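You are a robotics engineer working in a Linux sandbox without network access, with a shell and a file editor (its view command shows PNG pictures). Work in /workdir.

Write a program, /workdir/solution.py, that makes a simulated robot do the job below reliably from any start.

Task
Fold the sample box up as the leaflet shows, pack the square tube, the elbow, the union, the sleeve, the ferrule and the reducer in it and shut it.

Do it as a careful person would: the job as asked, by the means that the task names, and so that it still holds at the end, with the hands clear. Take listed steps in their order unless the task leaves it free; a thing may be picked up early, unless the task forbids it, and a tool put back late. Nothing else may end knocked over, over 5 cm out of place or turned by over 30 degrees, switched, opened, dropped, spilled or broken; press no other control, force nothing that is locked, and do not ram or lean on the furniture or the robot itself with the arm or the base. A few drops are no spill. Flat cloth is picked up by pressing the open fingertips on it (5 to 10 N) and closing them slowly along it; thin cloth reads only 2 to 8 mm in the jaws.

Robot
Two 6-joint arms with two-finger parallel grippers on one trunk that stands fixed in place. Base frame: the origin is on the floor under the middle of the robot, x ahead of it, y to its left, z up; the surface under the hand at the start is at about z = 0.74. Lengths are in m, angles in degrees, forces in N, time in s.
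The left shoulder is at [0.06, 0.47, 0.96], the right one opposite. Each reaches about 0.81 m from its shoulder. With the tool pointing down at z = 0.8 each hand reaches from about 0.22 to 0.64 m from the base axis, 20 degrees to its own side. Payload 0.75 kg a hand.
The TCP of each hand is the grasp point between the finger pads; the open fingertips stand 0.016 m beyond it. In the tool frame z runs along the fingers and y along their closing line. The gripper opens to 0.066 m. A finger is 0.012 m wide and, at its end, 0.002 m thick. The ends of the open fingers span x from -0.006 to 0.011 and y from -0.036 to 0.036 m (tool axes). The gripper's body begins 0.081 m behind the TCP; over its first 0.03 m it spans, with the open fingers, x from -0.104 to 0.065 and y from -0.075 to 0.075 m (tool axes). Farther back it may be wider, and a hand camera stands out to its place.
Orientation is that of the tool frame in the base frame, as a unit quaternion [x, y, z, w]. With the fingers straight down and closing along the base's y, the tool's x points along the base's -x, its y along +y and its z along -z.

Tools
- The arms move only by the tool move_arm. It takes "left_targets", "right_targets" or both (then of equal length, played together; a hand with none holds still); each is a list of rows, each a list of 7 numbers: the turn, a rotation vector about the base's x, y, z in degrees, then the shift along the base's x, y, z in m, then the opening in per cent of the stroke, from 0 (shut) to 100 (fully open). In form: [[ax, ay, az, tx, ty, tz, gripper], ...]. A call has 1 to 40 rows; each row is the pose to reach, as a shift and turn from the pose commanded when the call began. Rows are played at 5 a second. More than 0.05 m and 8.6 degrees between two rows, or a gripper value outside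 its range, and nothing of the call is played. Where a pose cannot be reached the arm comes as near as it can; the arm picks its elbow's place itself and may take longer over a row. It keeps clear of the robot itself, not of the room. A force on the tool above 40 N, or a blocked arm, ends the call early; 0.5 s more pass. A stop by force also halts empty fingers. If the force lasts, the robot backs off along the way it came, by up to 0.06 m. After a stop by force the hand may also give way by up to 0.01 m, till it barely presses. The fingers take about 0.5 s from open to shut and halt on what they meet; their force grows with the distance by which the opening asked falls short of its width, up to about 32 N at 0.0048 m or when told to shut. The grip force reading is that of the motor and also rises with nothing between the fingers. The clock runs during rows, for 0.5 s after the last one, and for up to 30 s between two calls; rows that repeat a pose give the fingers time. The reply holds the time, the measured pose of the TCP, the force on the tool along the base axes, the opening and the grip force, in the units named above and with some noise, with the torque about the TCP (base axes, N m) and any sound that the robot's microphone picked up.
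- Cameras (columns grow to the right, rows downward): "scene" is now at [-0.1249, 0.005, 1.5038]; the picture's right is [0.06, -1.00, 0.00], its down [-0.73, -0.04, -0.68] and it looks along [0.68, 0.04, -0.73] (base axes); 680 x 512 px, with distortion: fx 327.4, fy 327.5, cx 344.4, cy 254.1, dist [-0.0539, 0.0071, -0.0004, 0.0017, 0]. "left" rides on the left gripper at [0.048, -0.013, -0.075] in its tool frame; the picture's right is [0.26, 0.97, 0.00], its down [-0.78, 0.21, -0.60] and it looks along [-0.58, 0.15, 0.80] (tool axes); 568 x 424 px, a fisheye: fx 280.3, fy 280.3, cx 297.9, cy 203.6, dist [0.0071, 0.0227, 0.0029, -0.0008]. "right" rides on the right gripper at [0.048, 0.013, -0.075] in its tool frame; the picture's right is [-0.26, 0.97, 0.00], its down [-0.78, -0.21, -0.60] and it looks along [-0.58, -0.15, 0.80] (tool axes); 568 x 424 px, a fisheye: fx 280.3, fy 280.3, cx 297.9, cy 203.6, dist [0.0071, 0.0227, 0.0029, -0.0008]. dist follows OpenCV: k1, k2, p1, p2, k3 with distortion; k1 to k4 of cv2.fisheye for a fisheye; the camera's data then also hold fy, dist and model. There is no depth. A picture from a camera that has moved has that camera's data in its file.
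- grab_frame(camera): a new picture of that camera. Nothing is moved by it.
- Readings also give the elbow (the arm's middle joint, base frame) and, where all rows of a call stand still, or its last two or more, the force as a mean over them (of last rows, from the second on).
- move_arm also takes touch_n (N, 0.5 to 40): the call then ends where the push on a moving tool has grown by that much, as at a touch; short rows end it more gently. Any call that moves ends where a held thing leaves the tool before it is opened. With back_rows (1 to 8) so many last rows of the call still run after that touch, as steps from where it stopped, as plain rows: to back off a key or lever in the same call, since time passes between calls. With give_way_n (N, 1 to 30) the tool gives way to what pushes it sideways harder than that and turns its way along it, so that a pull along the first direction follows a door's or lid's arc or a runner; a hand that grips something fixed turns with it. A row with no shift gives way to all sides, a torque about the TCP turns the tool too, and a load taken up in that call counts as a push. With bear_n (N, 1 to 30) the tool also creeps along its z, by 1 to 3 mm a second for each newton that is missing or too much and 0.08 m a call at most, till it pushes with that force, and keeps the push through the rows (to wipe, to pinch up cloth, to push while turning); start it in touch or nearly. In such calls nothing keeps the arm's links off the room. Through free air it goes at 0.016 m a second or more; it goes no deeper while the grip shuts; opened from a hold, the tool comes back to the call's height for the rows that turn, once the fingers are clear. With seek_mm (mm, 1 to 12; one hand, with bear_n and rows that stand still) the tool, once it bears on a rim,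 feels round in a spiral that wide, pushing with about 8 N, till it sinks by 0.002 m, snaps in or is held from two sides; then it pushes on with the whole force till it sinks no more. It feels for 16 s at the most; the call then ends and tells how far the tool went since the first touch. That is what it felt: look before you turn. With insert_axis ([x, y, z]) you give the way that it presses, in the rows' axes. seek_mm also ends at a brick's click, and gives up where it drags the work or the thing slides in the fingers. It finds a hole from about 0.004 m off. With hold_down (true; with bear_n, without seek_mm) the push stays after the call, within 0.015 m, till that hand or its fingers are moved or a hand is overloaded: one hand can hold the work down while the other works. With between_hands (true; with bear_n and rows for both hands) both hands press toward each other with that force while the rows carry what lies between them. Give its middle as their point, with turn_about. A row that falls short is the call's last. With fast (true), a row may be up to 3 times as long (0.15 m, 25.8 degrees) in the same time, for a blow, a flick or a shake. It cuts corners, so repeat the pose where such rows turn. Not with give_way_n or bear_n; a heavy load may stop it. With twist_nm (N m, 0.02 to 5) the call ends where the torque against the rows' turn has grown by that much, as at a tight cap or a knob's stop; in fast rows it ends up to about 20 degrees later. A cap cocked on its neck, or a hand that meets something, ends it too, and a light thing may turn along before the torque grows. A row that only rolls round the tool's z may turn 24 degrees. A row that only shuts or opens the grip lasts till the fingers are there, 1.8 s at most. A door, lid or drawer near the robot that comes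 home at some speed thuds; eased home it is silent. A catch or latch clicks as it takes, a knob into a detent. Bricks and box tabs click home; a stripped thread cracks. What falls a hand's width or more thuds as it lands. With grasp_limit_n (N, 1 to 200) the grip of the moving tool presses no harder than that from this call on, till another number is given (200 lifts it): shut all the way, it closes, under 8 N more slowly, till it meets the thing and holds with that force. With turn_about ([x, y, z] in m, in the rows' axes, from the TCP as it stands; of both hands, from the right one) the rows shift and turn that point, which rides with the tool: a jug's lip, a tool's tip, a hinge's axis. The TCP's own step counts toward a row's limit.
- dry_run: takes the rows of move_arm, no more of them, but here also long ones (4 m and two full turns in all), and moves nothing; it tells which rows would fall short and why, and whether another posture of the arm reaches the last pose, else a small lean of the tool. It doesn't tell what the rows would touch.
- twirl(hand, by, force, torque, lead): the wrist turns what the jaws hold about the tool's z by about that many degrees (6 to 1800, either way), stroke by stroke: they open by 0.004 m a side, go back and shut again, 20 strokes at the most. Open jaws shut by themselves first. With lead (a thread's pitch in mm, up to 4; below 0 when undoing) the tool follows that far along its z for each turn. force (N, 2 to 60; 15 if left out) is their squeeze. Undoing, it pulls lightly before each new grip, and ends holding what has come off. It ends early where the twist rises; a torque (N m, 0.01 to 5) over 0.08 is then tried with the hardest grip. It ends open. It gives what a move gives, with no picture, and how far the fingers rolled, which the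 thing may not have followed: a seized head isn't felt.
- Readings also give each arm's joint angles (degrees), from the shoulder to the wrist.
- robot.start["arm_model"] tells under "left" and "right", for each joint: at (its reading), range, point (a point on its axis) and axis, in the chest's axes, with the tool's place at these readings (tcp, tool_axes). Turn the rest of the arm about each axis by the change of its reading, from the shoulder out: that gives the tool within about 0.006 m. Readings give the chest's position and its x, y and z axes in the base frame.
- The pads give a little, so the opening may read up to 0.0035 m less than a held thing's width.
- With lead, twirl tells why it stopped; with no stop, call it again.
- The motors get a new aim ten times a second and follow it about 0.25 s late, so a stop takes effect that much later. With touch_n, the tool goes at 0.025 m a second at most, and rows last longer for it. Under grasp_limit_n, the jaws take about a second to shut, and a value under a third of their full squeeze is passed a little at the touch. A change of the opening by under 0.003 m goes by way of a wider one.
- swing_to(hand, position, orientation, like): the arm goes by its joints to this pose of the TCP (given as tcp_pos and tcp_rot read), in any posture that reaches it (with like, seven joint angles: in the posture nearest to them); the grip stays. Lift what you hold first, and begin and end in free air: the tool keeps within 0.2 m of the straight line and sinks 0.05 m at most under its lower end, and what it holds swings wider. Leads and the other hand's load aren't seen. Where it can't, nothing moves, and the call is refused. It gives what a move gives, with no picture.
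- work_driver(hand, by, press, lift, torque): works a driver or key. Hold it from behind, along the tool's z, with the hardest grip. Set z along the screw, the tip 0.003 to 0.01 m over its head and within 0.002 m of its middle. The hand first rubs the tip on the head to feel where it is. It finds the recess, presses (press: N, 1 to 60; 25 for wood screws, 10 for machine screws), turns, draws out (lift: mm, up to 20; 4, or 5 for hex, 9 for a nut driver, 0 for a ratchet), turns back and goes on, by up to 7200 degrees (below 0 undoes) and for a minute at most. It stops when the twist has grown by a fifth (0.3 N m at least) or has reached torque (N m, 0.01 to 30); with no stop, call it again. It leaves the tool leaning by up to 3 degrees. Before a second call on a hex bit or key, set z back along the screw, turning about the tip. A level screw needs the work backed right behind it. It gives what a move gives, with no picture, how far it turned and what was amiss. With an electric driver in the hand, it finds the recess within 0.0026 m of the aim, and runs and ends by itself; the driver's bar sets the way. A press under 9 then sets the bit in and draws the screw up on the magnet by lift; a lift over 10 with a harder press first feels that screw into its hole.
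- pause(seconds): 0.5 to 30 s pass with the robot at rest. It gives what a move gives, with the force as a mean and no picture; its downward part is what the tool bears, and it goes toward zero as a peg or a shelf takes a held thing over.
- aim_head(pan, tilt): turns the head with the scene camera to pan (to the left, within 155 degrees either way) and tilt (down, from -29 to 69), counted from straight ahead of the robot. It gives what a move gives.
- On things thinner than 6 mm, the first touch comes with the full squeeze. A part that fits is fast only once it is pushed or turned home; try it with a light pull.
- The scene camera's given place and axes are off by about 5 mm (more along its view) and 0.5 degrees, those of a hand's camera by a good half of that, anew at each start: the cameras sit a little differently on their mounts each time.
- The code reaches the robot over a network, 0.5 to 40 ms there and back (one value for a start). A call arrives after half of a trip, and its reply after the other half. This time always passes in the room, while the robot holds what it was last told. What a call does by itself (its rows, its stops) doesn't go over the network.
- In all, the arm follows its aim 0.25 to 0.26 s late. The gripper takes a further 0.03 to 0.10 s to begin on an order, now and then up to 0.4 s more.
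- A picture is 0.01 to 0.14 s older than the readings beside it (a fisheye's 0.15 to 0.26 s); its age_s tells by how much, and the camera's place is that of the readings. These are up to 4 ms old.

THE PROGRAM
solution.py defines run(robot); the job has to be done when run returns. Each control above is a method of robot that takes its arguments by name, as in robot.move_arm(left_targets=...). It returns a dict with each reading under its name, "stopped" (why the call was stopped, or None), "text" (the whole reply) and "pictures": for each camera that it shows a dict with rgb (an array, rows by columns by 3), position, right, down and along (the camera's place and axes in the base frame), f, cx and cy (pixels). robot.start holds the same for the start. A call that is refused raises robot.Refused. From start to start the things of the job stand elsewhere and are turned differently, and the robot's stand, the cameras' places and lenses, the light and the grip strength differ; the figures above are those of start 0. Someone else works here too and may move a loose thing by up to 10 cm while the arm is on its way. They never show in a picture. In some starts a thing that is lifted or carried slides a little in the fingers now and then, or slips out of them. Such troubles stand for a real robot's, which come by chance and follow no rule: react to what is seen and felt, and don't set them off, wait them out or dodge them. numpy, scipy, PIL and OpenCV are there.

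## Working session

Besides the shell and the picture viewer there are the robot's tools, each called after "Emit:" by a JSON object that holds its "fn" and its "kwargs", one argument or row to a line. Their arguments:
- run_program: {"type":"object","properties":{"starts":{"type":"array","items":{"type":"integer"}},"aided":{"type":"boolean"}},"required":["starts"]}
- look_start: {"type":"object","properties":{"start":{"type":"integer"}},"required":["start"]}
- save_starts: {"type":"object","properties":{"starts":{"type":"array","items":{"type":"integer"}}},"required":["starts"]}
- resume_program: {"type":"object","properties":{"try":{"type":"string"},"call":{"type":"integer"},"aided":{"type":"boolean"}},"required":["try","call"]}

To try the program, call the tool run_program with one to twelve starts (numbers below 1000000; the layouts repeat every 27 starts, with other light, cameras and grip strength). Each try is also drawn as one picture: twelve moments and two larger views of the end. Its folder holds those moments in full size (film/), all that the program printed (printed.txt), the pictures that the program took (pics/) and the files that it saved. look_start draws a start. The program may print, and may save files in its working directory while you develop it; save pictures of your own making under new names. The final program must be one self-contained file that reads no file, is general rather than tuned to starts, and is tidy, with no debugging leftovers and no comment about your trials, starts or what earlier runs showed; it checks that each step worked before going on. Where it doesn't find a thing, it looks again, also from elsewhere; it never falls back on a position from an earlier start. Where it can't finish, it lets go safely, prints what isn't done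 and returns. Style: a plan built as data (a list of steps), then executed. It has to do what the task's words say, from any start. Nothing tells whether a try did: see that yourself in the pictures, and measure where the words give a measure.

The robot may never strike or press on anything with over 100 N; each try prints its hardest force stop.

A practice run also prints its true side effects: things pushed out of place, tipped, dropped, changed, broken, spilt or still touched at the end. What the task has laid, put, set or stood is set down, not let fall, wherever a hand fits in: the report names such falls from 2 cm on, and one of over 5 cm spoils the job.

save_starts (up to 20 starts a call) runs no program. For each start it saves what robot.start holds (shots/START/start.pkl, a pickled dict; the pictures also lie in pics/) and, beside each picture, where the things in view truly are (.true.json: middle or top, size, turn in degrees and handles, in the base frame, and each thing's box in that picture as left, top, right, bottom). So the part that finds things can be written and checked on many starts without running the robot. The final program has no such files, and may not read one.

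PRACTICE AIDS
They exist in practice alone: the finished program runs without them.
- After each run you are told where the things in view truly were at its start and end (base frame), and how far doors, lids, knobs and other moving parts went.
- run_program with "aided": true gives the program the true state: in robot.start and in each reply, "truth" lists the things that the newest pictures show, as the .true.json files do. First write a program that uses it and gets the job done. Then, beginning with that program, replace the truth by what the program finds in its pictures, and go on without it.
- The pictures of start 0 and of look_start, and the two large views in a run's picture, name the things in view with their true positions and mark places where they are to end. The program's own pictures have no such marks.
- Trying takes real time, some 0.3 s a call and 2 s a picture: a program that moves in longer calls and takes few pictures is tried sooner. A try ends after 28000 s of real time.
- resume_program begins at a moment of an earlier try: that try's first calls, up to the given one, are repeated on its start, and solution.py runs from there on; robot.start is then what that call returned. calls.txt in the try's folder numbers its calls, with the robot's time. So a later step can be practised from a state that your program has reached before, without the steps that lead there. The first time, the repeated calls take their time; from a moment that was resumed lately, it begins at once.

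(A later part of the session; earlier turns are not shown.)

```bash
cd /workdir && ls && wc -l src/*.py tools/*.py exp/*.py && cat src/g_job.py
```

```text
exp
pics
runs
shots
solution.py
src
start0
tools
  139 src/a_geom.py
  162 src/b_arm.py
  216 src/c_box.py
  108 src/d_rig.py
   47 src/e_calib.py
   36 src/f_track.py
  272 src/g_job.py
   36 tools/ba.py
    6 tools/build.py
   33 tools/cam.py
  106 tools/dev.py
   53 tools/flat.py
   23 tools/fric.py
   25 tools/kin.py
   25 tools/kp.py
   11 tools/lib.py
   16 tools/mont.py
   33 exp/e1.py
   23 exp/e2.py
   15 exp/e3.py
   16 exp/e4.py
    5 exp/e5.py
   23 exp/e6.py
   21 exp/e7.py
   19 exp/trial.py
 1469 total


# ---------------------------------------------------------------- hand poses

def springs_to(angle):
    """Where a crease comes to rest that was folded this far."""
    return 0.6 * max(angle - 15, 0)


def jaws(arm, place, closing, tilt=0.0, lean=0.0):
    """Tool axes with the jaws closing along a level direction, the hand tilted out that way and leant toward its arm."""
    ahead = np.cross(Z, closing)
    ahead = ahead * np.sign(ahead @ (place - arm.shoulder))
    return rot(np.cross(Z, closing) * np.radians(tilt)) @ leaning(bearing(ahead), lean)


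def least_lean(arm, place):
    """How far the hand has to lean to reach a place on the table with some room to spare."""
    return np.degrees(np.arcsin(np.clip((np.linalg.norm((place - arm.shoulder)[:2]) - 0.55) / 0.2, 0, 1)))


def fingertip_at(point, axes, side, gap):
    """The tool pose that puts the lower corner of one fingertip, the one toward side (None for both), on a point."""
    finger = 0 if side is None else np.sign(axes[:, 1] @ side)
    corner = TIP + X * 0.005 * np.clip(-8 * axes[2, 0], -1, 1) + Y * finger * gap / 2
    return frame(point - axes @ corner, axes)


def raised(pose, height):
    return frame(Z * height) @ pose


class Arc:
    """Way points for the finger that turns a panel of some width about its crease, from lying flat toward out."""

    def __init__(self, arm, hinge, out, width, lean=0.0):
        self.arm, self.hinge, self.out, self.width, self.lean = arm, hinge, out, width, lean

    def way(self, degrees, radius=None, press=0.0, turning=0.0, down=0.0):
        """The forces are toward the crease, square to the panel and downward."""
        along = self.out * np.cos(np.radians(degrees)) + Z * np.sin(np.radians(degrees))
        behind = self.out * np.sin(np.radians(degrees)) - Z * np.cos(np.radians(degrees))
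        axes = jaws(self.arm, self.hinge, self.out, np.interp(degrees, (10, 45), (6, 14)), np.interp(degrees, (30, 100), (0, self.lean)))
        gap = np.interp(degrees, (95, 135), (STROKE, 0.025))
        point = self.hinge + along * (radius or self.width - 0.013) + behind * CARD / 2
        return Way(fingertip_at(point, axes, self.out, gap), gap, -along * press - behind * turning - Z * down)

    def rising(self):
        """From a lifted edge on, till the finger is behind the panel."""
        return [self.way(degrees, self.width - less, press, 2) for degrees, less, press in
                ((20, 0.001, 5), (32, 0.002, 4), (45, 0.005, 2), (60, 0.013, 0))]


# ---------------------------------------------------------------- the job

class Job:
    """The folding and packing. Places on the box are given as u (away from the robot), v (toward the lid) and height."""

    def __init__(self, robot):
        self.rig = Rig(robot)
        self.box = self.flip = self.front = self.rear = None

    def at(self, u, v, z=0.0):
        return apply(self.box.pose, (self.flip * u, v, z))

    def toward(self, u, v, z=0.0):
        return self.box.pose[:3, :3] @ (self.flip * u, v, z)

    def named(self, panel, u):
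        return panel + "-+"[self.flip * u > 0]

    def route(self, arm, pose, gap, height):
        """Rows that go up, across and down to a pose, with the fingertips at least this high over the table on the way."""
        rig = self.rig

        def lifted(pose, gap):
            return raised(pose, max(TABLE + height - apply(pose, finger_points(gap))[..., 2].min(), 0))

        if arm.lost:
            rig.move(arm, [Way(raised(lifted(arm.goal, arm.opening), 0.02))], 0.1)
            rig.swing(arm, arm.q)
        rows = rig.trace(arm, [Way(lifted(arm.goal, arm.opening))], 0.12)
        rows += rig.glide(arm, rig.posture(arm, lifted(pose, gap)), gap, rows[-1][0])
        return rows + rig.trace(arm, [Way(pose, gap)], 0.12, rows[-1])

    def travel(self, arm, pose, gap, height=0.09):
        self.rig.play({arm: self.route(arm, pose, gap, height)})

    def stand_by(self, *arms, height=0.09):
        """Takes hands back to where their cameras overlook the box."""
        tracks = {}
        for arm in arms:
            v = -0.16 if arm is self.front else 0.2
            place = self.at(-0.05, v, 0.15)
            tracks[arm] = self.route(arm, frame(place, leaning(bearing(self.at(0, 0) - place) - 15 * arm.sign, 5)), STROKE, height)
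        self.rig.play(tracks, rest=2)

    def track(self, doubts=(), cameras=("scene", "left", "right"), spans=(24, 16, 10, 6, 3, 2)):
        pictures = [self.rig.look(camera) for camera in cameras]
        self.box, share = fit_box(pictures, self.box, dict.fromkeys(NAMES[1:], 2.0) | dict(doubts), spans)
        return share

    def press(self, arm, u, v, gap=STROKE, lean=35, force=14):
        """Holds the card down with both fingertips."""
        place = self.at(u, v, CARD / 2)
        pose = fingertip_at(place, jaws(arm, place, self.toward(1, 0), 0, lean), None, gap)
        self.travel(arm, raised(pose, 0.012), gap)
        self.rig.move(arm, [Way(pose), Way(pose, push=-Z * force)], 0.03)

    def shove(self, target, height):
        """Presses on the card with both shut hands and carries it toward a pose."""
        def touch(arm, spot, pose):
            place = apply(pose, spot)
            return fingertip_at(place, leaning(bearing(place - arm.shoulder), max(least_lean(arm, place), 10)), None, 0)

        def awkward(arm, spot):
            places = [apply(pose, spot) for pose in (self.box.pose, target)]
            return (sum(max(least_lean(arm, place) - 20, 0) / 100 + 8 * max(0.32 - place[0], 0) for place in places)
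                    + abs(spot[0]) - abs(spot[1]))

        rig, flat = self.rig, self.box.angles["inner"] < 20
        spots = {arm: min((np.array([u, v, CARD / 2]) for u in np.linspace(-1, 1, 5) * (0.065 if flat else 0.03) for v in along),
                          key=lambda spot: awkward(arm, spot))
                 for arm, along in ((self.front, (-0.11, -0.15) if flat else (-0.02,)), (self.rear, (0.11, 0.17) if flat else (0.21,)))}
        distance, angle = apart(self.box.pose, target)
        count = int(max(distance / 0.01, angle / 2.5)) + 1
        rig.play({arm: self.route(arm, raised(touch(arm, spot, self.box.pose), 0.008), 0, height) for arm, spot in spots.items()})
        rig.play({arm: rig.trace(arm, [Way(touch(arm, spot, self.box.pose), push=-Z * 5)], 0.025) for arm, spot in spots.items()})
        tracks = {}
        for arm, spot in spots.items():
            drag = 2.5 * unit(apply(target, spot) - apply(self.box.pose, spot)) - Z * 5
            ways = [Way(touch(arm, spot, blend(self.box.pose, target, step / count)), push=drag) for step in range(count + 1)]
            end = ways[-1].pose
            tracks[arm] = rig.trace(arm, ways + [ways[-1], Way(end, push=-Z * 5), Way(end), Way(raised(end, 0.03))], 0.1)
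        rig.play(tracks)
        self.box.pose = blend(self.box.pose, target, 0.85)

    def slide(self, x, y, tolerance=0.007):
        """Slides the box till it lies square, with the middle of its floor at x, and at y toward its front."""
        target = frame((x, y * self.front.sign, self.box.pose[2, 3])) @ turn(Z, 90 - 90 * self.flip)
        for attempt in range(9):
            distance, angle = apart(self.box.pose, target)
            if abs(self.box.pose[0, 3] - x) < tolerance and distance < 2 * tolerance and angle < 3.5:
                return self.stand_by(self.front, self.rear) if attempt else None
            self.shove(blend(self.box.pose, target, min(1.15, 0.09 / distance, 18 / angle)), 0.01 if attempt else 0.09)
            self.track(spans=(40, 28, 18, 10, 6, 3, 2))
        raise Trouble("the box could not be slid into place")

    def lift_edge(self, arc, room=0.006):
        """Gets a flat panel off the table by pushing against its edge with the inside of a finger, and rising.

        The first, small lift only leaves the edge a little open, where the finger's pad takes it better.
        """
        rig, arm, width = self.rig, arc.arm, arc.width

        def beyond():
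            return (arm.goal - arm.pose)[:3, 3] @ arc.out

        above = Way(raised(arc.way(0, width + room).pose, 0.008), STROKE)
        self.travel(arm, above.pose, STROKE)
        for attempt in range(7):
            rig.move(arm, [arc.way(0, width + 0.006, down=4)], 0.03)
            rig.move(arm, [arc.way(0, width, 7.5, down=4)], 0.01, rest=2)
            touch = beyond()
            rig.move(arm, [arc.way(0, width, 6, down=2), arc.way(0, width, 5), arc.way(2.5, width, 5)], 0.01)
            if attempt and beyond() < touch + 0.004:
                rig.move(arm, [arc.way(12, width, 6, 1.5)], 0.015)
                print("lift", attempt, round(touch * 1000, 1), round(beyond() * 1000, 1))
                if beyond() < touch + 0.005:
                    return
            slipped = beyond() > touch + 0.004
            rig.move(arm, [arc.way(12, width - 0.005), above] if slipped else [arc.way(2.5, width + 0.006)], 0.04, rest=0)
        raise Trouble("an edge could not be lifted off the table")

    def fold_over(self, arc, angle, force):
        """Folds a flat panel so far over that it springs back to about upright."""
        self.lift_edge(arc)
        ways = arc.rising() + [arc.way(a, turning=2) for a in np.linspace(75, angle, 8)] + [arc.way(angle, down=force)]
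        self.rig.move(arc.arm, ways, 0.035, rest=2)
        self.probe("folded", ("scene",))
        self.rig.move(arc.arm, [arc.way(a) for a in np.linspace(angle, 70, 6)], 0.06)
        self.stand_by(arc.arm)

    def fold_side(self, u):
        name, ears = self.named("side", u), [self.named(ear, u) for ear in ("front ear", "back ear")]
        self.press(self.rear, -0.025 * u, 0.0, 0.045, 38, 18)
        self.fold_over(Arc(self.front, self.at(0.101 * u, -0.052), self.toward(u, 0), 0.0543, 20), 166, 13)
        self.box.angles |= {name: 85} | dict.fromkeys(ears, -30)
        self.track({name: 10} | dict.fromkeys(ears, 15))

    def hold_side(self, arm, u, v):
        """Pinches a side wall from above and holds it just short of upright."""
        place = self.at(0.1035 * u, v, 0.034)
        pose = fingertip_at(place, jaws(arm, place, self.toward(u, 0), 4, 38), None, 0)
        self.travel(arm, pose, 0.034)
        self.rig.move(arm, [Way(pose, 0.008), Way(pose, 0), Way(pose, 0, -Z * 2)], rest=3)

    def let_go(self, arm):
        self.rig.move(arm, [Way(arm.goal), Way(arm.goal, 0.03)], rest=2)

    def fold_ear(self, u, v):
        """Sweeps an ear round with one finger and creases it against its side wall between both."""
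        arm, other = (self.front, self.rear) if v < 0 else (self.rear, self.front)
        name = self.named("front ear" if v < 0 else "back ear", u)
        self.hold_side(other, u, 0.055 if v < 0 else -0.036)
        tilt = np.clip(least_lean(arm, self.at(0.135 * u, 0.1 * v)) - 10, 0, 10)
        axes, height, wall = jaws(arm, self.at(0, 0), self.toward(1, 0), -tilt, 27), 0.027, 0.103

        def way(degrees):
            cos, sin = np.cos(np.radians(degrees)), np.sin(np.radians(degrees))
            clear = np.interp(degrees, (0, 90, 130), (0.014, 0.004, 0.002))
            across = wall - 0.034 * sin + clear * cos
            gap = max(wall + 0.01 - across, 0.006)
            return Way(fingertip_at(self.at(u * across, v * (0.0722 + 0.034 * cos + clear * sin), height), axes, self.toward(-u, 0), gap), gap)

        first = min(self.box.angles[name], 60) - 22
        self.travel(arm, way(first).pose, way(first).gap)
        squeeze = fingertip_at(self.at(u * (wall + CARD / 2), v * 0.044, height), axes, self.toward(u, 0), 0.008)
        self.rig.move(arm, [way(a) for a in np.linspace(first, 150, 11)[1:]] + [Way(squeeze, 0.008)], 0.05, rest=3)
        self.probe("squeezed")
        self.rig.move(arm, [way(a) for a in (150, 125, 100, 75)], 0.06)
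        self.box.angles[name] = 90
        self.let_go(other)
        self.stand_by(arm, other)
        self.track({name: 10, self.named("side", u): 5})

    def crease_inner(self):
        self.press(self.rear, 0, 0.035, 0.02, 42, 18)
        self.fold_over(Arc(self.front, self.at(0, -0.131), self.toward(0, -1), 0.054), 174, 6)
        self.box.angles |= {"top": 84, "inner": 8}
        self.track({"front": 10, "top": 15, "inner": 15})

    def roll_front(self):
        """Stands the front wall up with one finger, while the other rolls the inner wall over the ears till it clicks."""
        arm, out = self.front, self.toward(0, -1)
        arc = Arc(arm, self.at(0, -0.0746), out, 0.055)

        def grip(degrees):
            corner = self.at(0, -0.0746 - 0.0542 * np.cos(np.radians(degrees)), 0.0542 * np.sin(np.radians(degrees)))
            axes = jaws(arm, corner, out, -degrees / 6)
            return fingertip_at(corner - 0.03 * axes[:, 2], axes, None, 0)

        self.travel(arm, grip(0), 0.04)
        self.rig.move(arm, [Way(grip(0), 0.008), Way(grip(0), 0)], rest=3)
        self.rig.move(arm, [Way(grip(a), 0, Z * 2) for a in (15, 30, 45)] + [Way(grip(25), 0)], 0.04)
        self.probe("pulled")
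        self.rig.move(arm, [Way(arm.goal, STROKE), arc.way(5, 0.08), arc.way(8, 0.056)], 0.05)
        self.probe("under")
        self.rig.move(arm, [arc.way(a, r, 0, 3) for a, r in ((25, 0.052), (45, 0.048), (60, 0.042), (75, 0.042), (90, 0.042))], 0.03)
        self.probe("up")
        for tilt, height, gap, inward, down in ((35, 0.046, 0.066, 5, 0), (35, 0.046, 0.046, 5, 0), (25, 0.036, 0.043, 5, 3),
                                                (12, 0.03, 0.034, 4, 5), (0, 0.024, 0.022, 2, 5), (0, 0.019, 0.01, 0, 3), (0, 0.019, 0, 0, 0)):
            pose = fingertip_at(self.at(0, -0.0754, height), jaws(arm, arc.hinge, out, tilt), out, max(gap, 0.006))
            self.rig.move(arm, [Way(pose, gap, -out * inward - Z * down)], 0.04, rest=2)
            self.probe(gap, ("scene", "right"))
        self.rig.move(arm, [Way(arm.goal, 0.025)], rest=2)
        self.stand_by(arm)
        self.box.angles |= {"front": 90, "top": 90, "inner": 90}
        self.track({"front": 10, "top": 15, "inner": 15})

    def fold_wing(self, u):
        name = self.named("wing", u)
        self.press(self.front, -0.03 * u, 0.195, 0.03, 35, 18)
        self.fold_over(Arc(self.rear, self.at(0.0975 * u, 0.232), self.toward(u, 0), 0.0465, 25), 174, 5)
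        self.box.angles[name] = 94
        self.track({name: 10})

    def fold_flap(self):
        self.press(self.front, -0.03, 0.19, 0.03, 35, 18)
        self.fold_over(Arc(self.rear, self.at(0.045, 0.2705), self.toward(0, 1), 0.0465), 176, 8)
        self.box.angles["flap"] = 95
        self.track({"flap": 10})
```

```bash
cd /workdir && cat src/a_geom.py src/b_arm.py
```

```text
import cv2
import numpy as np
from scipy.ndimage import gaussian_filter, map_coordinates
from scipy.optimize import least_squares
from scipy.spatial.transform import Rotation

TABLE = 0.74
CARD = 0.0016
X, Y, Z = np.eye(3)


class Trouble(Exception):
    """A step that could not be done."""


# ---------------------------------------------------------------- geometry

def unit(v):
    v = np.asarray(v, float)
    return v / (np.linalg.norm(v, axis=-1, keepdims=True) + 1e-12)


def rot(vector):
    """Rotation matrix of a rotation vector in radians."""
    return cv2.Rodrigues(np.asarray(vector, float))[0]


def rotvec(matrix):
    return Rotation.from_matrix(matrix).as_rotvec()


def frame(place=(0, 0, 0), axes=None):
    pose = np.eye(4)
    pose[:3, 3] = place
    if axes is not None:
        pose[:3, :3] = axes
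    return pose


def turn(axis, degrees, pivot=(0, 0, 0)):
    """The rigid motion that turns about an axis through a pivot."""
    axes = rot(unit(axis) * np.radians(degrees))
    return frame(pivot - axes @ np.asarray(pivot, float), axes)


def inverse(pose):
    return frame(-pose[:3, :3].T @ pose[:3, 3], pose[:3, :3].T)


def apply(pose, points):
    return np.asarray(points, float) @ pose[:3, :3].T + pose[:3, 3]


def twist(values):
    """A small motion given as rotation vector and shift."""
    return frame(values[3:6], rot(values[:3]))


def blend(first, second, share):
    step = rotvec(second[:3, :3] @ first[:3, :3].T)
    return frame(first[:3, 3] + share * (second[:3, 3] - first[:3, 3]), rot(step * share) @ first[:3, :3])


def apart(first, second):
    """Distance and angle (degrees) between two poses."""
    return (np.linalg.norm(first[:3, 3] - second[:3, 3]),
            np.degrees(np.linalg.norm(rotvec(second[:3, :3] @ first[:3, :3].T))))


def wrap(degrees):
    return (degrees + 180) % 360 - 180


def heading(degrees):
    return np.array([np.cos(np.radians(degrees)), np.sin(np.radians(degrees)), 0.0])


def bearing(vector):
    return np.degrees(np.arctan2(vector[1], vector[0]))


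def tool_axes(along, closing):
    """Tool axes with the fingers along one direction and their closing line nearest to another."""
    z = unit(along)
    y = unit(closing - z * np.dot(closing, z))
    return np.column_stack([np.cross(y, z), y, z])


# ---------------------------------------------------------------- pictures

class Picture:
    """One picture with its lens, its pose in the room and two maps: log brightness and log red/blue."""

    def __init__(self, data):
        self.rgb = np.asarray(data["rgb"])[..., :3]
        axes = Rotation.from_matrix(np.column_stack([data["right"], data["down"], data["along"]])).as_matrix()
        self.pose = frame(data["position"], axes)
        self.focal = np.array([data["f"], data.get("fy", data["f"])], float)
        self.centre = np.array([data["cx"], data["cy"]], float)
        self.dist = np.array(data.get("dist", np.zeros(5)), float)
        self.fisheye = data.get("model") == "fisheye"
        values = self.rgb.astype(np.float32) + 4
        self.warmth = gaussian_filter(np.log(values[..., 0] / values[..., 2]), 0.8)
        self.light = gaussian_filter(np.log(values.mean(2)), 0.7)
        self.hidden = np.zeros(self.light.shape, np.float32)

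    def lens(self, local):
        """Pixels of points given in the camera's frame."""
        k = self.dist
        if self.fisheye:
            radius = np.hypot(local[..., 0], local[..., 1]) + 1e-12
            angle = np.minimum(np.arctan2(radius, local[..., 2]), 1.7)
            a2 = angle * angle
            scale = angle * (1 + a2 * (k[0] + a2 * (k[1] + a2 * (k[2] + a2 * k[3])))) / radius
            return local[..., :2] * scale[..., None] * self.focal + self.centre
        depth = np.maximum(local[..., 2], 1e-3)
        x, y = local[..., 0] / depth, local[..., 1] / depth
        r2 = np.minimum(x * x + y * y, 3.0)
        gain = 1 + r2 * (k[0] + r2 * (k[1] + r2 * k[4]))
        bent = np.stack([x * gain + 2 * k[2] * x * y + k[3] * (r2 + 2 * x * x),
                         y * gain + k[2] * (r2 + 2 * y * y) + 2 * k[3] * x * y], -1)
        return bent * self.focal + self.centre

    def project(self, points):
        return self.lens(apply(inverse(self.pose), points))

    def rays(self, pixels):
        pixels = np.asarray(pixels, float).reshape(-1, 1, 2)
        matrix = np.array([[self.focal[0], 0, self.centre[0]], [0, self.focal[1], self.centre[1]], [0, 0, 1]])
        undo = cv2.fisheye.undistortPoints if self.fisheye else cv2.undistortPoints
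        flat = undo(pixels, matrix, self.dist).reshape(-1, 2)
        return unit(np.column_stack([flat, np.ones(len(flat))])) @ self.pose[:3, :3].T

    def on_plane(self, pixels, height):
        rays = self.rays(pixels)
        return self.pose[:3, 3] + rays * ((height - self.pose[2, 3]) / rays[:, 2])[:, None]

    def sample(self, image, pixels, outside=0.0):
        return map_coordinates(image, [pixels[..., 1], pixels[..., 0]], order=1, cval=outside)


# ---------------------------------------------------------------- arms

JOINTS = [0, 1, 3, 4, 5, 6]
STROKE = 0.066
TIP = np.array([0.003, 0.0, 0.0168])
MOUNTS = {"left": frame((0.0482, -0.0127, -0.0748), rot((-0.5439, -0.4181, 1.2644))),
          "right": frame((0.0482, 0.0128, -0.0742), rot((-0.4481, -0.5825, 1.7594)))}
FINGER = np.array([(0.008, 0.0, 0.0168), (-0.0019, 0.0, 0.0169), (-0.0273, 0.0069, -0.055), (0.0165, 0.0199, -0.025),
                   (0.008, 0.0024, 0.0168), (-0.0019, 0.002, 0.0169), (-0.013, 0.02, -0.025), (-0.028, 0.026, -0.055),
                   (0.028, 0.0069, -0.042), (0.028, 0.026, -0.042), (0.028, 0.0069, -0.055), (0.028, 0.026, -0.06),
                   (-0.02, 0.008, -0.081), (0.02, 0.008, -0.081), (-0.02, 0.03, -0.081), (0.02, 0.03, -0.081)])
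STIFFNESS = np.array([110.0, 265.0, 227.0, 15.0, 37.0, 10.0])


class Arm:
    """Kinematics of one arm, its calibration and the play that friction leaves in its joints."""

    def __init__(self, start, side):
        model = start["arm_model"][side]
        self.side = side
        self.sign = 1 if side == "left" else -1
        self.zero = np.radians(np.array(model["at"])[JOINTS])
        self.limits = np.radians(np.array(model["range"])[JOINTS])
        self.pivots = np.array(model["point"])[JOINTS] + start["chest position"]
        self.axes = unit(np.array(model["axis"])[JOINTS])
        self.home = frame(np.add(model["tcp"], start["chest position"]),
                          Rotation.from_matrix(np.array(model["tool_axes"]).T).as_matrix())
        self.shoulder = self.pivots[1]
        self.offsets = np.zeros(6)
        self.mount = MOUNTS[side]
        self.way = np.zeros(6)
        self.opening = STROKE
        self.push = np.zeros(3)
        self.read(start)
        self.order = self.reading.copy()
        self.goal, self.aim, self.lost = self.pose, self.q, False

    def chain(self, q):
        """The flange pose at these joint angles, with each joint's axis and a point on it."""
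        axes, place = np.eye(3), np.zeros(3)
        lines, points = [], []
        for axis, pivot, angle in zip(self.axes, self.pivots, q - self.zero):
            lines.append(axes @ axis)
            points.append(axes @ pivot + place)
            step = rot(axis * angle)
            place = place + axes @ (pivot - step @ pivot)
            axes = axes @ step
        return frame(place, axes) @ self.home, np.array(lines), np.array(points)

    def jacobian(self, q):
        pose, lines, points = self.chain(q)
        return pose, np.vstack([np.cross(lines, pose[:3, 3] - points).T, lines.T])

    def invert(self, target, q, rounds=40, damping=2e-6):
        """Joint angles near q that bring the flange to the target, and the error that is left."""
        for _ in range(rounds):
            pose, jacobian = self.jacobian(q)
            error = np.r_[target[:3, 3] - pose[:3, 3], 0.2 * rotvec(target[:3, :3] @ pose[:3, :3].T)]
            if np.linalg.norm(error) < 3e-5:
                break
            jacobian[3:] *= 0.2
            step = jacobian.T @ np.linalg.solve(jacobian @ jacobian.T + damping * np.eye(6), error)
            q = np.clip(q + step * min(1.0, 0.3 / np.abs(step).max()), *self.limits.T)
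        return q, np.linalg.norm(error)

    def true_pose(self, q):
        return self.chain(q + self.offsets)[0]

    def solve(self, pose, q):
        """Joint readings at which the fingers truly stand at this pose."""
        q, error = self.invert(pose, q + self.offsets)
        return q - self.offsets, error

    def read(self, reply):
        self.reading = frame(reply[self.side + "_tcp_pos"], Rotation.from_quat(reply[self.side + "_tcp_rot"]).as_matrix())
        rough = np.radians(np.array(reply[self.side + "_joint angles"])[JOINTS])
        self.q = self.invert(self.reading, rough, 2, 2e-3)[0]
        self.gap = reply[self.side + "_finger_gap"]
        self.force = np.array(reply[self.side + "_ft_force"])

    @property
    def pose(self):
        return self.true_pose(self.q)

    def lag(self, q):
        """How far each joint sags under the arm's weight, and how far friction makes it trail its order."""
        pose, lines, points = self.chain(q)
        hand = pose[:3, 3] - 0.1 * pose[:3, 2]
        arm_lever = np.cross(0.3 * points[2] + 0.35 * points[4] + 0.35 * hand - points[1], lines[1])[2]
        hand_lever = np.cross(hand - points[4], lines[4])[2]
        return (np.radians([0, 3.6 * arm_lever, 0.33, 0, 2.8 * hand_lever, 0]),
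                np.radians([0.14, 0.4 + 1.9 * arm_lever, 0.38, 0.12, 0.22, 0.14]))

    def orders(self, path, pushes):
        """Poses to command so that the joints, lagging by their play, follow a path of joint angles."""
        poses = []
        for q, push in zip(path, pushes):
            aim = q + self.jacobian(q)[1][:3].T @ push / STIFFNESS
            moved = np.abs(aim - self.aim) > np.radians(0.06)
            self.way, self.aim = np.where(moved, np.sign(aim - self.aim), self.way), np.where(moved, aim, self.aim)
            sag, play = self.lag(q)
            poses.append(self.chain(aim + self.way * play - sag)[0])
        return poses

    def postures(self, pose):
        """The sets of joint readings that reach a pose, elbow up."""
        wrist = pose[:3, 3] - 0.2 * pose[:3, 2] - self.shoulder
        swing = -self.sign * np.arctan2(wrist[1], wrist[0])
        first = self.solve(pose, self.q)
        found = [first[0]] if first[1] < 3e-4 else []
        for roll, pitch, spin in ((0, 1, 0), (0, 1, 2.2), (0, 1, -2.2), (1.5, 1, -1.5), (-1.5, 1, 1.5), (0, -0.5, 1), (0, -0.5, -1)):
            if found:
                break
            q, error = self.solve(pose, np.array([swing, 0.5, 1.5, roll, pitch, spin]))
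            found += [q] * bool(error < 3e-4)
        for q in found[:1]:
            flipped = q + self.offsets
            flipped[3:] = flipped[3] + np.pi, -flipped[4], flipped[5] + np.pi
            flipped[[3, 5]] = (flipped[[3, 5]] + np.pi) % (2 * np.pi) - np.pi
            other, error = self.solve(pose, flipped - self.offsets)
            found += [other] * bool(error < 3e-4)
        return found


def finger_points(gap):
    """The corners of both fingers in the tool's frame."""
    return np.array([(FINGER + (0, gap / 2, 0)) * (1, side, 1) for side in (-1, 1)])


def hand_at(point, axes, finger=0, gap=0.0):
    """The tool pose that puts the tip of one finger (-1 or 1; 0 for the middle) on a point."""
    return frame(np.asarray(point) - axes @ (TIP + Y * finger * gap / 2), axes)


def fit_mount(pictures, side):
    """Where the hand's camera sits on the tool, from the outline of the open fingertips."""
    light = np.exp(np.percentile([picture.light for picture in pictures], 75, axis=0))
    places, ways = [], []
    for sign, corners in zip((-1, 1), finger_points(STROKE)):
        for first, second, count, sense in ((4, 3, 14, -1), (0, 1, 6, 1), (1, 2, 18, 1)):
            for share in np.linspace(0.12, 0.8, count):
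                places.append(corners[first] + share * (corners[second] - corners[first]))
                ways.append((corners[second] - corners[first]) * sign * sense)
    places, ways = np.array(places), np.array(ways)

    def pixels(shift, points):
        return pictures[0].lens(apply(inverse(MOUNTS[side]), points - shift))

    shift = np.zeros(3)
    for span in (32, 24, 16, 10, 6, 3):
        spots = pixels(shift, places)
        across = unit((pixels(shift, places + 1e-3 * ways) - spots) @ [[0, 1], [-1, 0]])
        steps = np.arange(-span - 2, span + 2.01, 0.25)
        profile = pictures[0].sample(light, spots[:, None] + across[:, None] * steps[:, None])
        rise = (profile[:, 12:-4] - profile[:, 4:-12]) * (profile[:, :-16] < 0.7 * profile[:, 16:])
        found = spots + across * steps[8:-8][rise.argmax(1)][:, None]
        clear = rise.max(1) > 15
        shift = least_squares(lambda s: np.r_[((pixels(s, places) - found) * across).sum(1) * clear, s / 0.01],
                              shift, x_scale=0.001, loss="cauchy", f_scale=span / 5).x
    return frame(shift) @ MOUNTS[side]
```

```bash
cd /workdir && cat src/c_box.py src/d_rig.py
```

```text
# ---------------------------------------------------------------- the box

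def mirrored(half):
    return half + [(-x, y) for x, y in reversed(half)]


def blank_panels():
    """Each panel of the flat blank: its parent, a point on its crease, the way it extends from there, its outline.

    The blank's frame has its origin in the middle of the floor, y toward the lid and z up.
    """
    panels = {
        "floor": (None, (0, 0), Y, mirrored([(0.101, -0.0746), (0.101, 0.0746)])),
        "front": ("floor", (0, -0.0746), -Y, mirrored([(0.1015, -0.1288), (0.1015, -0.0746)])),
        "top": ("front", (0, -0.1288), -Y, mirrored([(0.099, -0.1333), (0.099, -0.1288)])),
        "inner": ("top", (0, -0.1333), -Y, mirrored([(0.096, -0.185), (0.099, -0.1333)])),
        "back": ("floor", (0, 0.0746), Y, mirrored([(0.101, 0.0746), (0.101, 0.1285)])),
        "lid": ("back", (0, 0.1285), Y, mirrored([(0.0975, 0.1285), (0.0975, 0.2705)])),
        "flap": ("lid", (0, 0.2705), Y, mirrored([(0.093, 0.2705), (0.0805, 0.317)])),
    }
    side = [(0.101, -0.0722), (0.1553, -0.0722), (0.1553, 0.0722), (0.101, 0.0722)]
    front_ear = [(0.1033, -0.1305), (0.1445, -0.1305), (0.1535, -0.111), (0.1535, -0.0722), (0.1033, -0.0722)]
    back_ear = [(0.1033, 0.0722), (0.1535, 0.0722), (0.1535, 0.112), (0.1435, 0.1315), (0.1033, 0.1315)]
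    wing = [(0.0975, 0.1345), (0.105, 0.1362), (0.113, 0.141), (0.129, 0.1585), (0.144, 0.186), (0.144, 0.2495),
            (0.0975, 0.266)]
    for sign, mark in ((1, "+"), (-1, "-")):
        for name, parent, pivot, way, outline in (
                ("side", "floor", (0.101, 0), X, side),
                ("front ear", "side" + mark, (0.128, -0.0722), -Y, front_ear),
                ("back ear", "side" + mark, (0.128, 0.0722), Y, back_ear),
                ("wing", "lid", (0.0975, 0.2), X, wing)):
            panels[name + mark] = (parent, (sign * pivot[0], pivot[1]), way * [sign, 1, 1],
                                   [(sign * x, y) for x, y in outline[::sign]])
    return {name: (parent, np.array([*pivot, 0.0]), way, np.array([(x, y, 0.0) for x, y in outline]))
            for name, (parent, pivot, way, outline) in panels.items()}


PANELS = blank_panels()
NAMES = list(PANELS)


def carried_by(name):
    """The panel and all that hang on it."""
    return [name] + [further for other in NAMES if PANELS[other][0] == name for further in carried_by(other)]


def edge_samples(step=0.005):
    """Points along the cut edges and creases: panel, place, outward normal and the panel beyond a crease (or -1)."""
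    rows = []
    for index, (name, (parent, pivot, way, outline)) in enumerate(PANELS.items()):
        for first, second in zip(outline, np.roll(outline, -1, 0)):
            length = np.linalg.norm(second - first)
            normal = np.cross(unit(second - first), Z)
            count = int(length / step) if length > 0.007 else 0
            for share in (np.arange(count) + 0.5) / max(count, 1):
                place = first + share * (second - first)
                if any(PANELS[child][0] == name and abs((place - PANELS[child][1]) @ PANELS[child][2]) < 1e-4
                       for child in NAMES):
                    continue
                crease = parent is not None and abs((place - pivot) @ way) < 1e-4
                rows.append((index, place, normal, NAMES.index(parent) if crease else -1))
    return [np.array(column) for column in zip(*rows)]


EDGES = edge_samples()


class Box:
    """Where the floor of the box lies and how far each crease is folded (degrees)."""

    def __init__(self, pose, angles=None):
        self.pose = pose
        self.angles = dict.fromkeys(NAMES[1:], 0.0) | (angles or {})

    def changed(self, angles):
        return Box(self.pose, self.angles | angles)

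    def frames(self):
        """For each panel, the motion that takes its flat outline to where it is."""
        frames = {"floor": self.pose}
        for name, (parent, pivot, way, _) in PANELS.items():
            if parent:
                frames[name] = frames[parent] @ turn(np.cross(way, Z), self.angles[name], pivot)
        return frames

    def corners(self):
        return {name: apply(pose, PANELS[name][3]) for name, pose in self.frames().items()}

    def cast(self, origin, rays):
        """For each ray, the first panel that it meets (-1 for none) and how far away."""
        nearest, which = np.full(len(rays), np.inf), np.full(len(rays), -1)
        for index, (name, pose) in enumerate(self.frames().items()):
            start, ways = apply(inverse(pose), origin), rays @ pose[:3, :3]
            reach = -start[2] / np.where(np.abs(ways[:, 2]) < 1e-9, 1e-9, ways[:, 2])
            outline = PANELS[name][3][:, :2]
            sides = np.roll(outline, -1, 0) - outline
            inward = np.column_stack([-sides[:, 1], sides[:, 0]])
            spots = start[:2] + ways[:, :2] * reach[:, None]
            hit = (spots @ inward.T >= (outline * inward).sum(1)).all(1) & (reach > 0) & (reach < nearest)
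            nearest[hit], which[hit] = reach[hit], index
        return which, nearest


def match_edges(picture, box, span):
    """Looks up to span pixels across each visible edge of the box for that edge in the picture.

    Gives, for the edges in view: panel, place on the flat blank, direction of search, pixel found and weight.
    """
    panel, flat, normal, beyond = EDGES
    frames = np.array(list(box.frames().values()))[panel]
    axes, eye = frames[:, :3, :3], picture.pose[:3, 3]
    places = np.einsum("nij,nj->ni", axes, flat) + frames[:, :3, 3]
    outward = np.einsum("nij,nj->ni", axes, normal)
    sight = unit(eye - places)
    facing = (axes[:, :, 2] * sight).sum(1)
    lift = np.sign(facing) * np.where((beyond < 0) & ((outward * sight).sum(1) > 0), -0.5, 0.5) * CARD
    flat = flat + np.outer(lift, Z)
    places = places + axes[:, :, 2] * lift[:, None]
    pixels = picture.project(places)
    tangent = picture.project(places + 1e-4 * np.cross(axes[:, :, 2], outward)) - pixels
    across = unit(np.column_stack([tangent[:, 1], -tangent[:, 0]]))
    across *= np.sign(((picture.project(places + 1e-4 * outward) - pixels) * across).sum(1))[:, None]
    distance = np.linalg.norm(eye - places, axis=1)
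    seen = (box.cast(eye, -sight)[1] > distance - 0.006) & (picture.sample(picture.hidden, pixels, 1) < 0.5)
    panel, flat, beyond, pixels, across, distance = (a[seen] for a in (panel, flat, beyond, pixels, across, distance))
    if not seen.any():
        return panel, flat, across, pixels, distance
    margin = np.maximum(2.5, 0.004 * picture.focal[0] / distance)[:, None]
    inside = box.cast(eye, picture.rays(pixels - across * margin))[0]
    outside = box.cast(eye, picture.rays(pixels + across * margin))[0]
    normals = np.array([pose[:3, 2] for pose in box.frames().values()])
    rim = (inside >= 0) & (outside < 0)
    level = (inside >= 0) & (outside >= 0) & ((normals[inside] * normals[outside]).sum(1) > 0.97)
    line = level & (beyond >= 0)
    fold = (inside >= 0) & (outside >= 0) & ~level

    steps = np.arange(-span - 4, span + 4.01, 0.5)
    grid = pixels[:, None] + across[:, None] * steps[:, None]
    warmth, light = picture.sample(picture.warmth, grid), picture.sample(picture.light, grid)
    blocked = picture.sample(picture.hidden, grid, 1) > 0.1
    score = np.zeros((len(pixels), len(steps) - 16))
    score[rim] = (warmth[:, 5:-11] - warmth[:, 11:-5])[rim] / 0.25
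    if span <= 8:
        score[line] = ((light[:, :-16] + light[:, 16:]) / 2 - light[:, 8:-8])[line] / 0.05
    score[fold] = np.abs(light[:, 6:-10] - light[:, 10:-6])[fold] / 0.08
    score[blocked[:, :-16] | blocked[:, 16:] | blocked[:, 8:-8]] = 0
    rows = np.arange(len(pixels))
    best = np.clip((score * (1 - 0.5 * (steps[8:-8] / span) ** 2)).argmax(1), 1, score.shape[1] - 2)
    before, peak, after = score[rows, best - 1], score[rows, best], score[rows, best + 1]
    shift = steps[8:-8][best] + 0.25 * np.clip((before - after) / np.minimum(before - 2 * peak + after, -1e-9), -1, 1)
    weight = (peak > 0.55) * np.where(rim, 1.0, 0.35)
    keep = (rim | fold | (line & (span <= 8))) & ~blocked[:, len(steps) // 2]
    return panel[keep], flat[keep], across[keep], (pixels + across * shift[:, None])[keep], weight[keep]


def edge_equations(picture, box, match, creases):
    """Misfit of matched edges in pixels, and its slopes by a twist of the box (about its middle) and by its creases."""
    panel, flat, across, found, _ = match
    frames = box.frames()
    poses = np.array(list(frames.values()))[panel]
    places = np.einsum("nij,nj->ni", poses[:, :3, :3], flat) + poses[:, :3, 3]
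    pixels = picture.project(places)
    slope = np.column_stack([((picture.project(places + 1e-5 * axis) - pixels) * across).sum(1) / 1e-5 for axis in (X, Y, Z)])
    columns = [np.cross(places - box.pose[:3, 3], slope), slope]
    for name in creases:
        _, pivot, way, _ = PANELS[name]
        motion = np.cross(frames[name][:3, :3] @ np.cross(way, Z), places - apply(frames[name], pivot))
        columns.append(((motion * slope).sum(1) * np.isin(panel, [NAMES.index(n) for n in carried_by(name)]))[:, None])
    return ((found - pixels) * across).sum(1), np.hstack(columns)


def shifted(pose, step):
    """The pose after a twist about its own origin, in the room's axes."""
    return frame(pose[:3, 3] + step[3:6], rot(step[:3]) @ pose[:3, :3])


def fit_view(picture, box, spans):
    """Fits all six freedoms of the box to one picture. Gives the pose, its information matrix and the share that fits."""
    box = Box(box.pose, box.angles)
    information, share = np.zeros((6, 6)), 0.0
    for span in spans:
        match = match_edges(picture, box, span)
        if len(match[0]) < 40:
            return box.pose, information, 0.0
        for _ in range(4):
            misfit, slopes = edge_equations(picture, box, match, [])
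            weight = match[4] / (1 + (misfit / (0.2 * span + 0.1)) ** 2)
            information = slopes.T @ (slopes * weight[:, None])
            steady = np.diag([300] * 3 + [3e4] * 3) * span / 10
            box.pose = shifted(box.pose, np.linalg.solve(information + steady, slopes.T @ (weight * misfit)))
        share = ((np.abs(misfit) < 1.5) & (match[4] > 0)).mean()
    return box.pose, information, share


def find_blank(picture):
    """The flat blank's pose, by laying its outline over a top view of the table at every turn."""
    cell, low = 0.005, np.array([-0.2, -0.85])
    xs, ys = np.meshgrid(np.arange(260) * cell + low[0], np.arange(340) * cell + low[1], indexing="ij")
    pixels = picture.project(np.stack([xs, ys, np.full_like(xs, TABLE)], -1))
    warmth, light = picture.sample(picture.warmth, pixels), picture.sample(picture.light, pixels)
    bench = (xs > 0.2) & (xs < 0.75) & (np.abs(ys) < 0.55)
    lit = light > np.percentile(light[bench], 80) - 0.75
    brown = np.clip((warmth - np.percentile(warmth[bench & lit], 30) - 0.27) / 0.15, -1, 1) * lit
    best = (-np.inf, None)
    for yaw in range(0, 360, 3):
        shape = np.zeros((151, 151), np.uint8)
        for _, _, _, outline in PANELS.values():
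            cv2.fillConvexPoly(shape, np.round((apply(turn(Z, yaw), outline)[:, 1::-1] / cell + 75) * 8).astype(np.int32), 1, shift=3)
        template = 2.0 * shape - cv2.dilate(shape, np.ones((9, 9), np.uint8))
        _, score, _, (column, row) = cv2.minMaxLoc(cv2.matchTemplate(brown.astype(np.float32), template.astype(np.float32), cv2.TM_CCORR))
        if score / np.abs(template).sum() > best[0]:
            place = low + (np.array([row, column]) + 75) * cell
            best = (score / np.abs(template).sum(), frame([*place, TABLE + CARD / 2]) @ turn(Z, yaw))
    return best[1] if best[0] > 0.5 else None


# ---------------------------------------------------------------- the robot

class Way:
    """A way point of one hand: tool pose, finger gap (None keeps it) and the force that it is to press with."""

    def __init__(self, pose, gap=None, push=(0, 0, 0)):
        self.pose, self.gap, self.push = pose, gap, np.array(push, float)


class Rig:
    """Moves the calibrated arms and takes pictures."""

    def __init__(self, robot):
        self.robot = robot
        self.arms = {side: Arm(robot.start, side) for side in ("left", "right")}
        self.scene_error = np.eye(4)
        self.heard = []

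    def note(self, reply):
        for arm in self.arms.values():
            arm.read(reply)
        self.heard += [line for line in reply["text"].splitlines() if "sound" in line.lower() or "heard" in line.lower()]
        return reply

    def look(self, camera):
        picture = Picture(self.robot.grab_frame(camera=camera)["pictures"][camera])
        dark = picture.light < np.percentile(picture.light, 90) - 0.95
        dark &= picture.warmth < np.median(picture.warmth[dark]) + 0.3
        if camera == "scene":
            picture.pose = self.scene_error @ picture.pose
        else:
            arm = self.arms[camera]
            picture.pose, picture.q = arm.pose @ arm.mount, arm.q
        picture.hidden = cv2.dilate(cv2.morphologyEx(dark.astype(np.float32), cv2.MORPH_OPEN, np.ones((4, 4))), np.ones((5, 5)))
        return picture

    def swing(self, arm, q):
        """A move by the joints, after which the commanded pose is known anew."""
        order = arm.chain(q)[0]
        arm.way = np.sign(q - arm.q)
        self.note(self.robot.swing_to(hand=arm.side, position=order[:3, 3].tolist(),
                                      orientation=Rotation.from_matrix(order[:3, :3]).as_quat().tolist(),
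                                      like=np.degrees(np.insert(q, 2, 0)).tolist()))
        arm.order, arm.goal, arm.aim, arm.push, arm.lost = order, arm.pose, arm.q, np.zeros(3), False

    def trace(self, arm, ways, speed, after=None):
        """Rows (joint readings, gap, push) along straight lines through the way points, from here or after a row."""
        rows, q = [], after[0] if after else arm.q
        last = Way(arm.true_pose(q), *after[1:]) if after else Way(arm.goal, arm.opening, arm.push)
        for way in ways:
            way = Way(way.pose, last.gap if way.gap is None else way.gap, way.push)
            distance, angle = apart(last.pose, way.pose)
            count = int(max(distance / (0.2 * speed), angle / min(6.0, 80 * speed), abs(way.gap - last.gap) / 0.025) + 0.999) or 1
            for share in np.arange(1, count + 1) / count:
                q, error = arm.solve(blend(last.pose, way.pose, share), q)
                if error > 0.002:
                    raise Trouble(f"the {arm.side} hand cannot reach {way.pose[:3, 3].round(3)}")
                rows.append((q, last.gap + share * (way.gap - last.gap), last.push + share * (way.push - last.push)))
            last = way
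        return rows

    def play(self, tracks, rest=1, **options):
        """Plays rows for one or both arms together; the shorter track waits at its end."""
        length = max(len(rows) for rows in tracks.values()) + rest
        orders = {}
        for arm, rows in tracks.items():
            rows = rows + rows[-1:] * (length - len(rows))
            poses = arm.orders([row[0] for row in rows], [row[2] for row in rows])
            orders[arm] = [(arm.order, arm.opening)] + [(pose, row[1]) for pose, row in zip(poses, rows)]
        steps = []
        for index in range(length):
            spans = [apart(rows[index][0], rows[index + 1][0]) for rows in orders.values()]
            count = int(max(max(distance / 0.048, angle / 8.3) for distance, angle in spans)) + 1
            steps += [{arm: (blend(rows[index][0], rows[index + 1][0], part / count), rows[index + 1][1])
                       for arm, rows in orders.items()} for part in range(1, count + 1)]
        for begin in range(0, len(steps), 40):
            part = steps[begin:begin + 40]
            targets = {arm.side + "_targets": [
                [*np.degrees(rotvec(step[arm][0][:3, :3] @ arm.order[:3, :3].T)).tolist(),
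                 *(step[arm][0][:3, 3] - arm.order[:3, 3]).tolist(), float(np.clip(step[arm][1] / STROKE, 0, 1) * 100)]
                for step in part] for arm in tracks}
            reply = self.note(self.robot.move_arm(**targets, **options))
            for arm in tracks:
                arm.order, arm.opening = part[-1][arm]
            if reply["stopped"] or "out of reach" in reply["text"]:
                for arm in tracks:
                    arm.order, arm.goal, arm.aim, arm.push, arm.lost = arm.reading.copy(), arm.pose, arm.q, np.zeros(3), True
                return reply
        for arm, rows in tracks.items():
            arm.goal, arm.push = arm.true_pose(rows[-1][0]), rows[-1][2]
        return reply

    def move(self, arm, ways, speed=0.06, **options):
        return self.play({arm: self.trace(arm, ways, speed)}, **options)

    def glide(self, arm, q, gap=None, first=None):
        """Rows that take the joints straight to a posture."""
        gap, first = arm.opening if gap is None else gap, arm.q if first is None else first
        count = int(max(np.abs(q - first).max() / 0.16, apart(arm.true_pose(first), arm.true_pose(q))[0] / 0.03)) + 1
        return [(first + (q - first) * share, gap, np.zeros(3)) for share in np.arange(1, count + 1) / count]

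    def posture(self, arm, pose):
        found = arm.postures(pose)
        if not found:
            raise Trouble(f"the {arm.side} hand cannot reach {pose[:3, 3].round(3)}")
        return min(found, key=lambda q: np.abs(q - arm.q)[3:].sum() + 0.5 * abs(q[3]))
```

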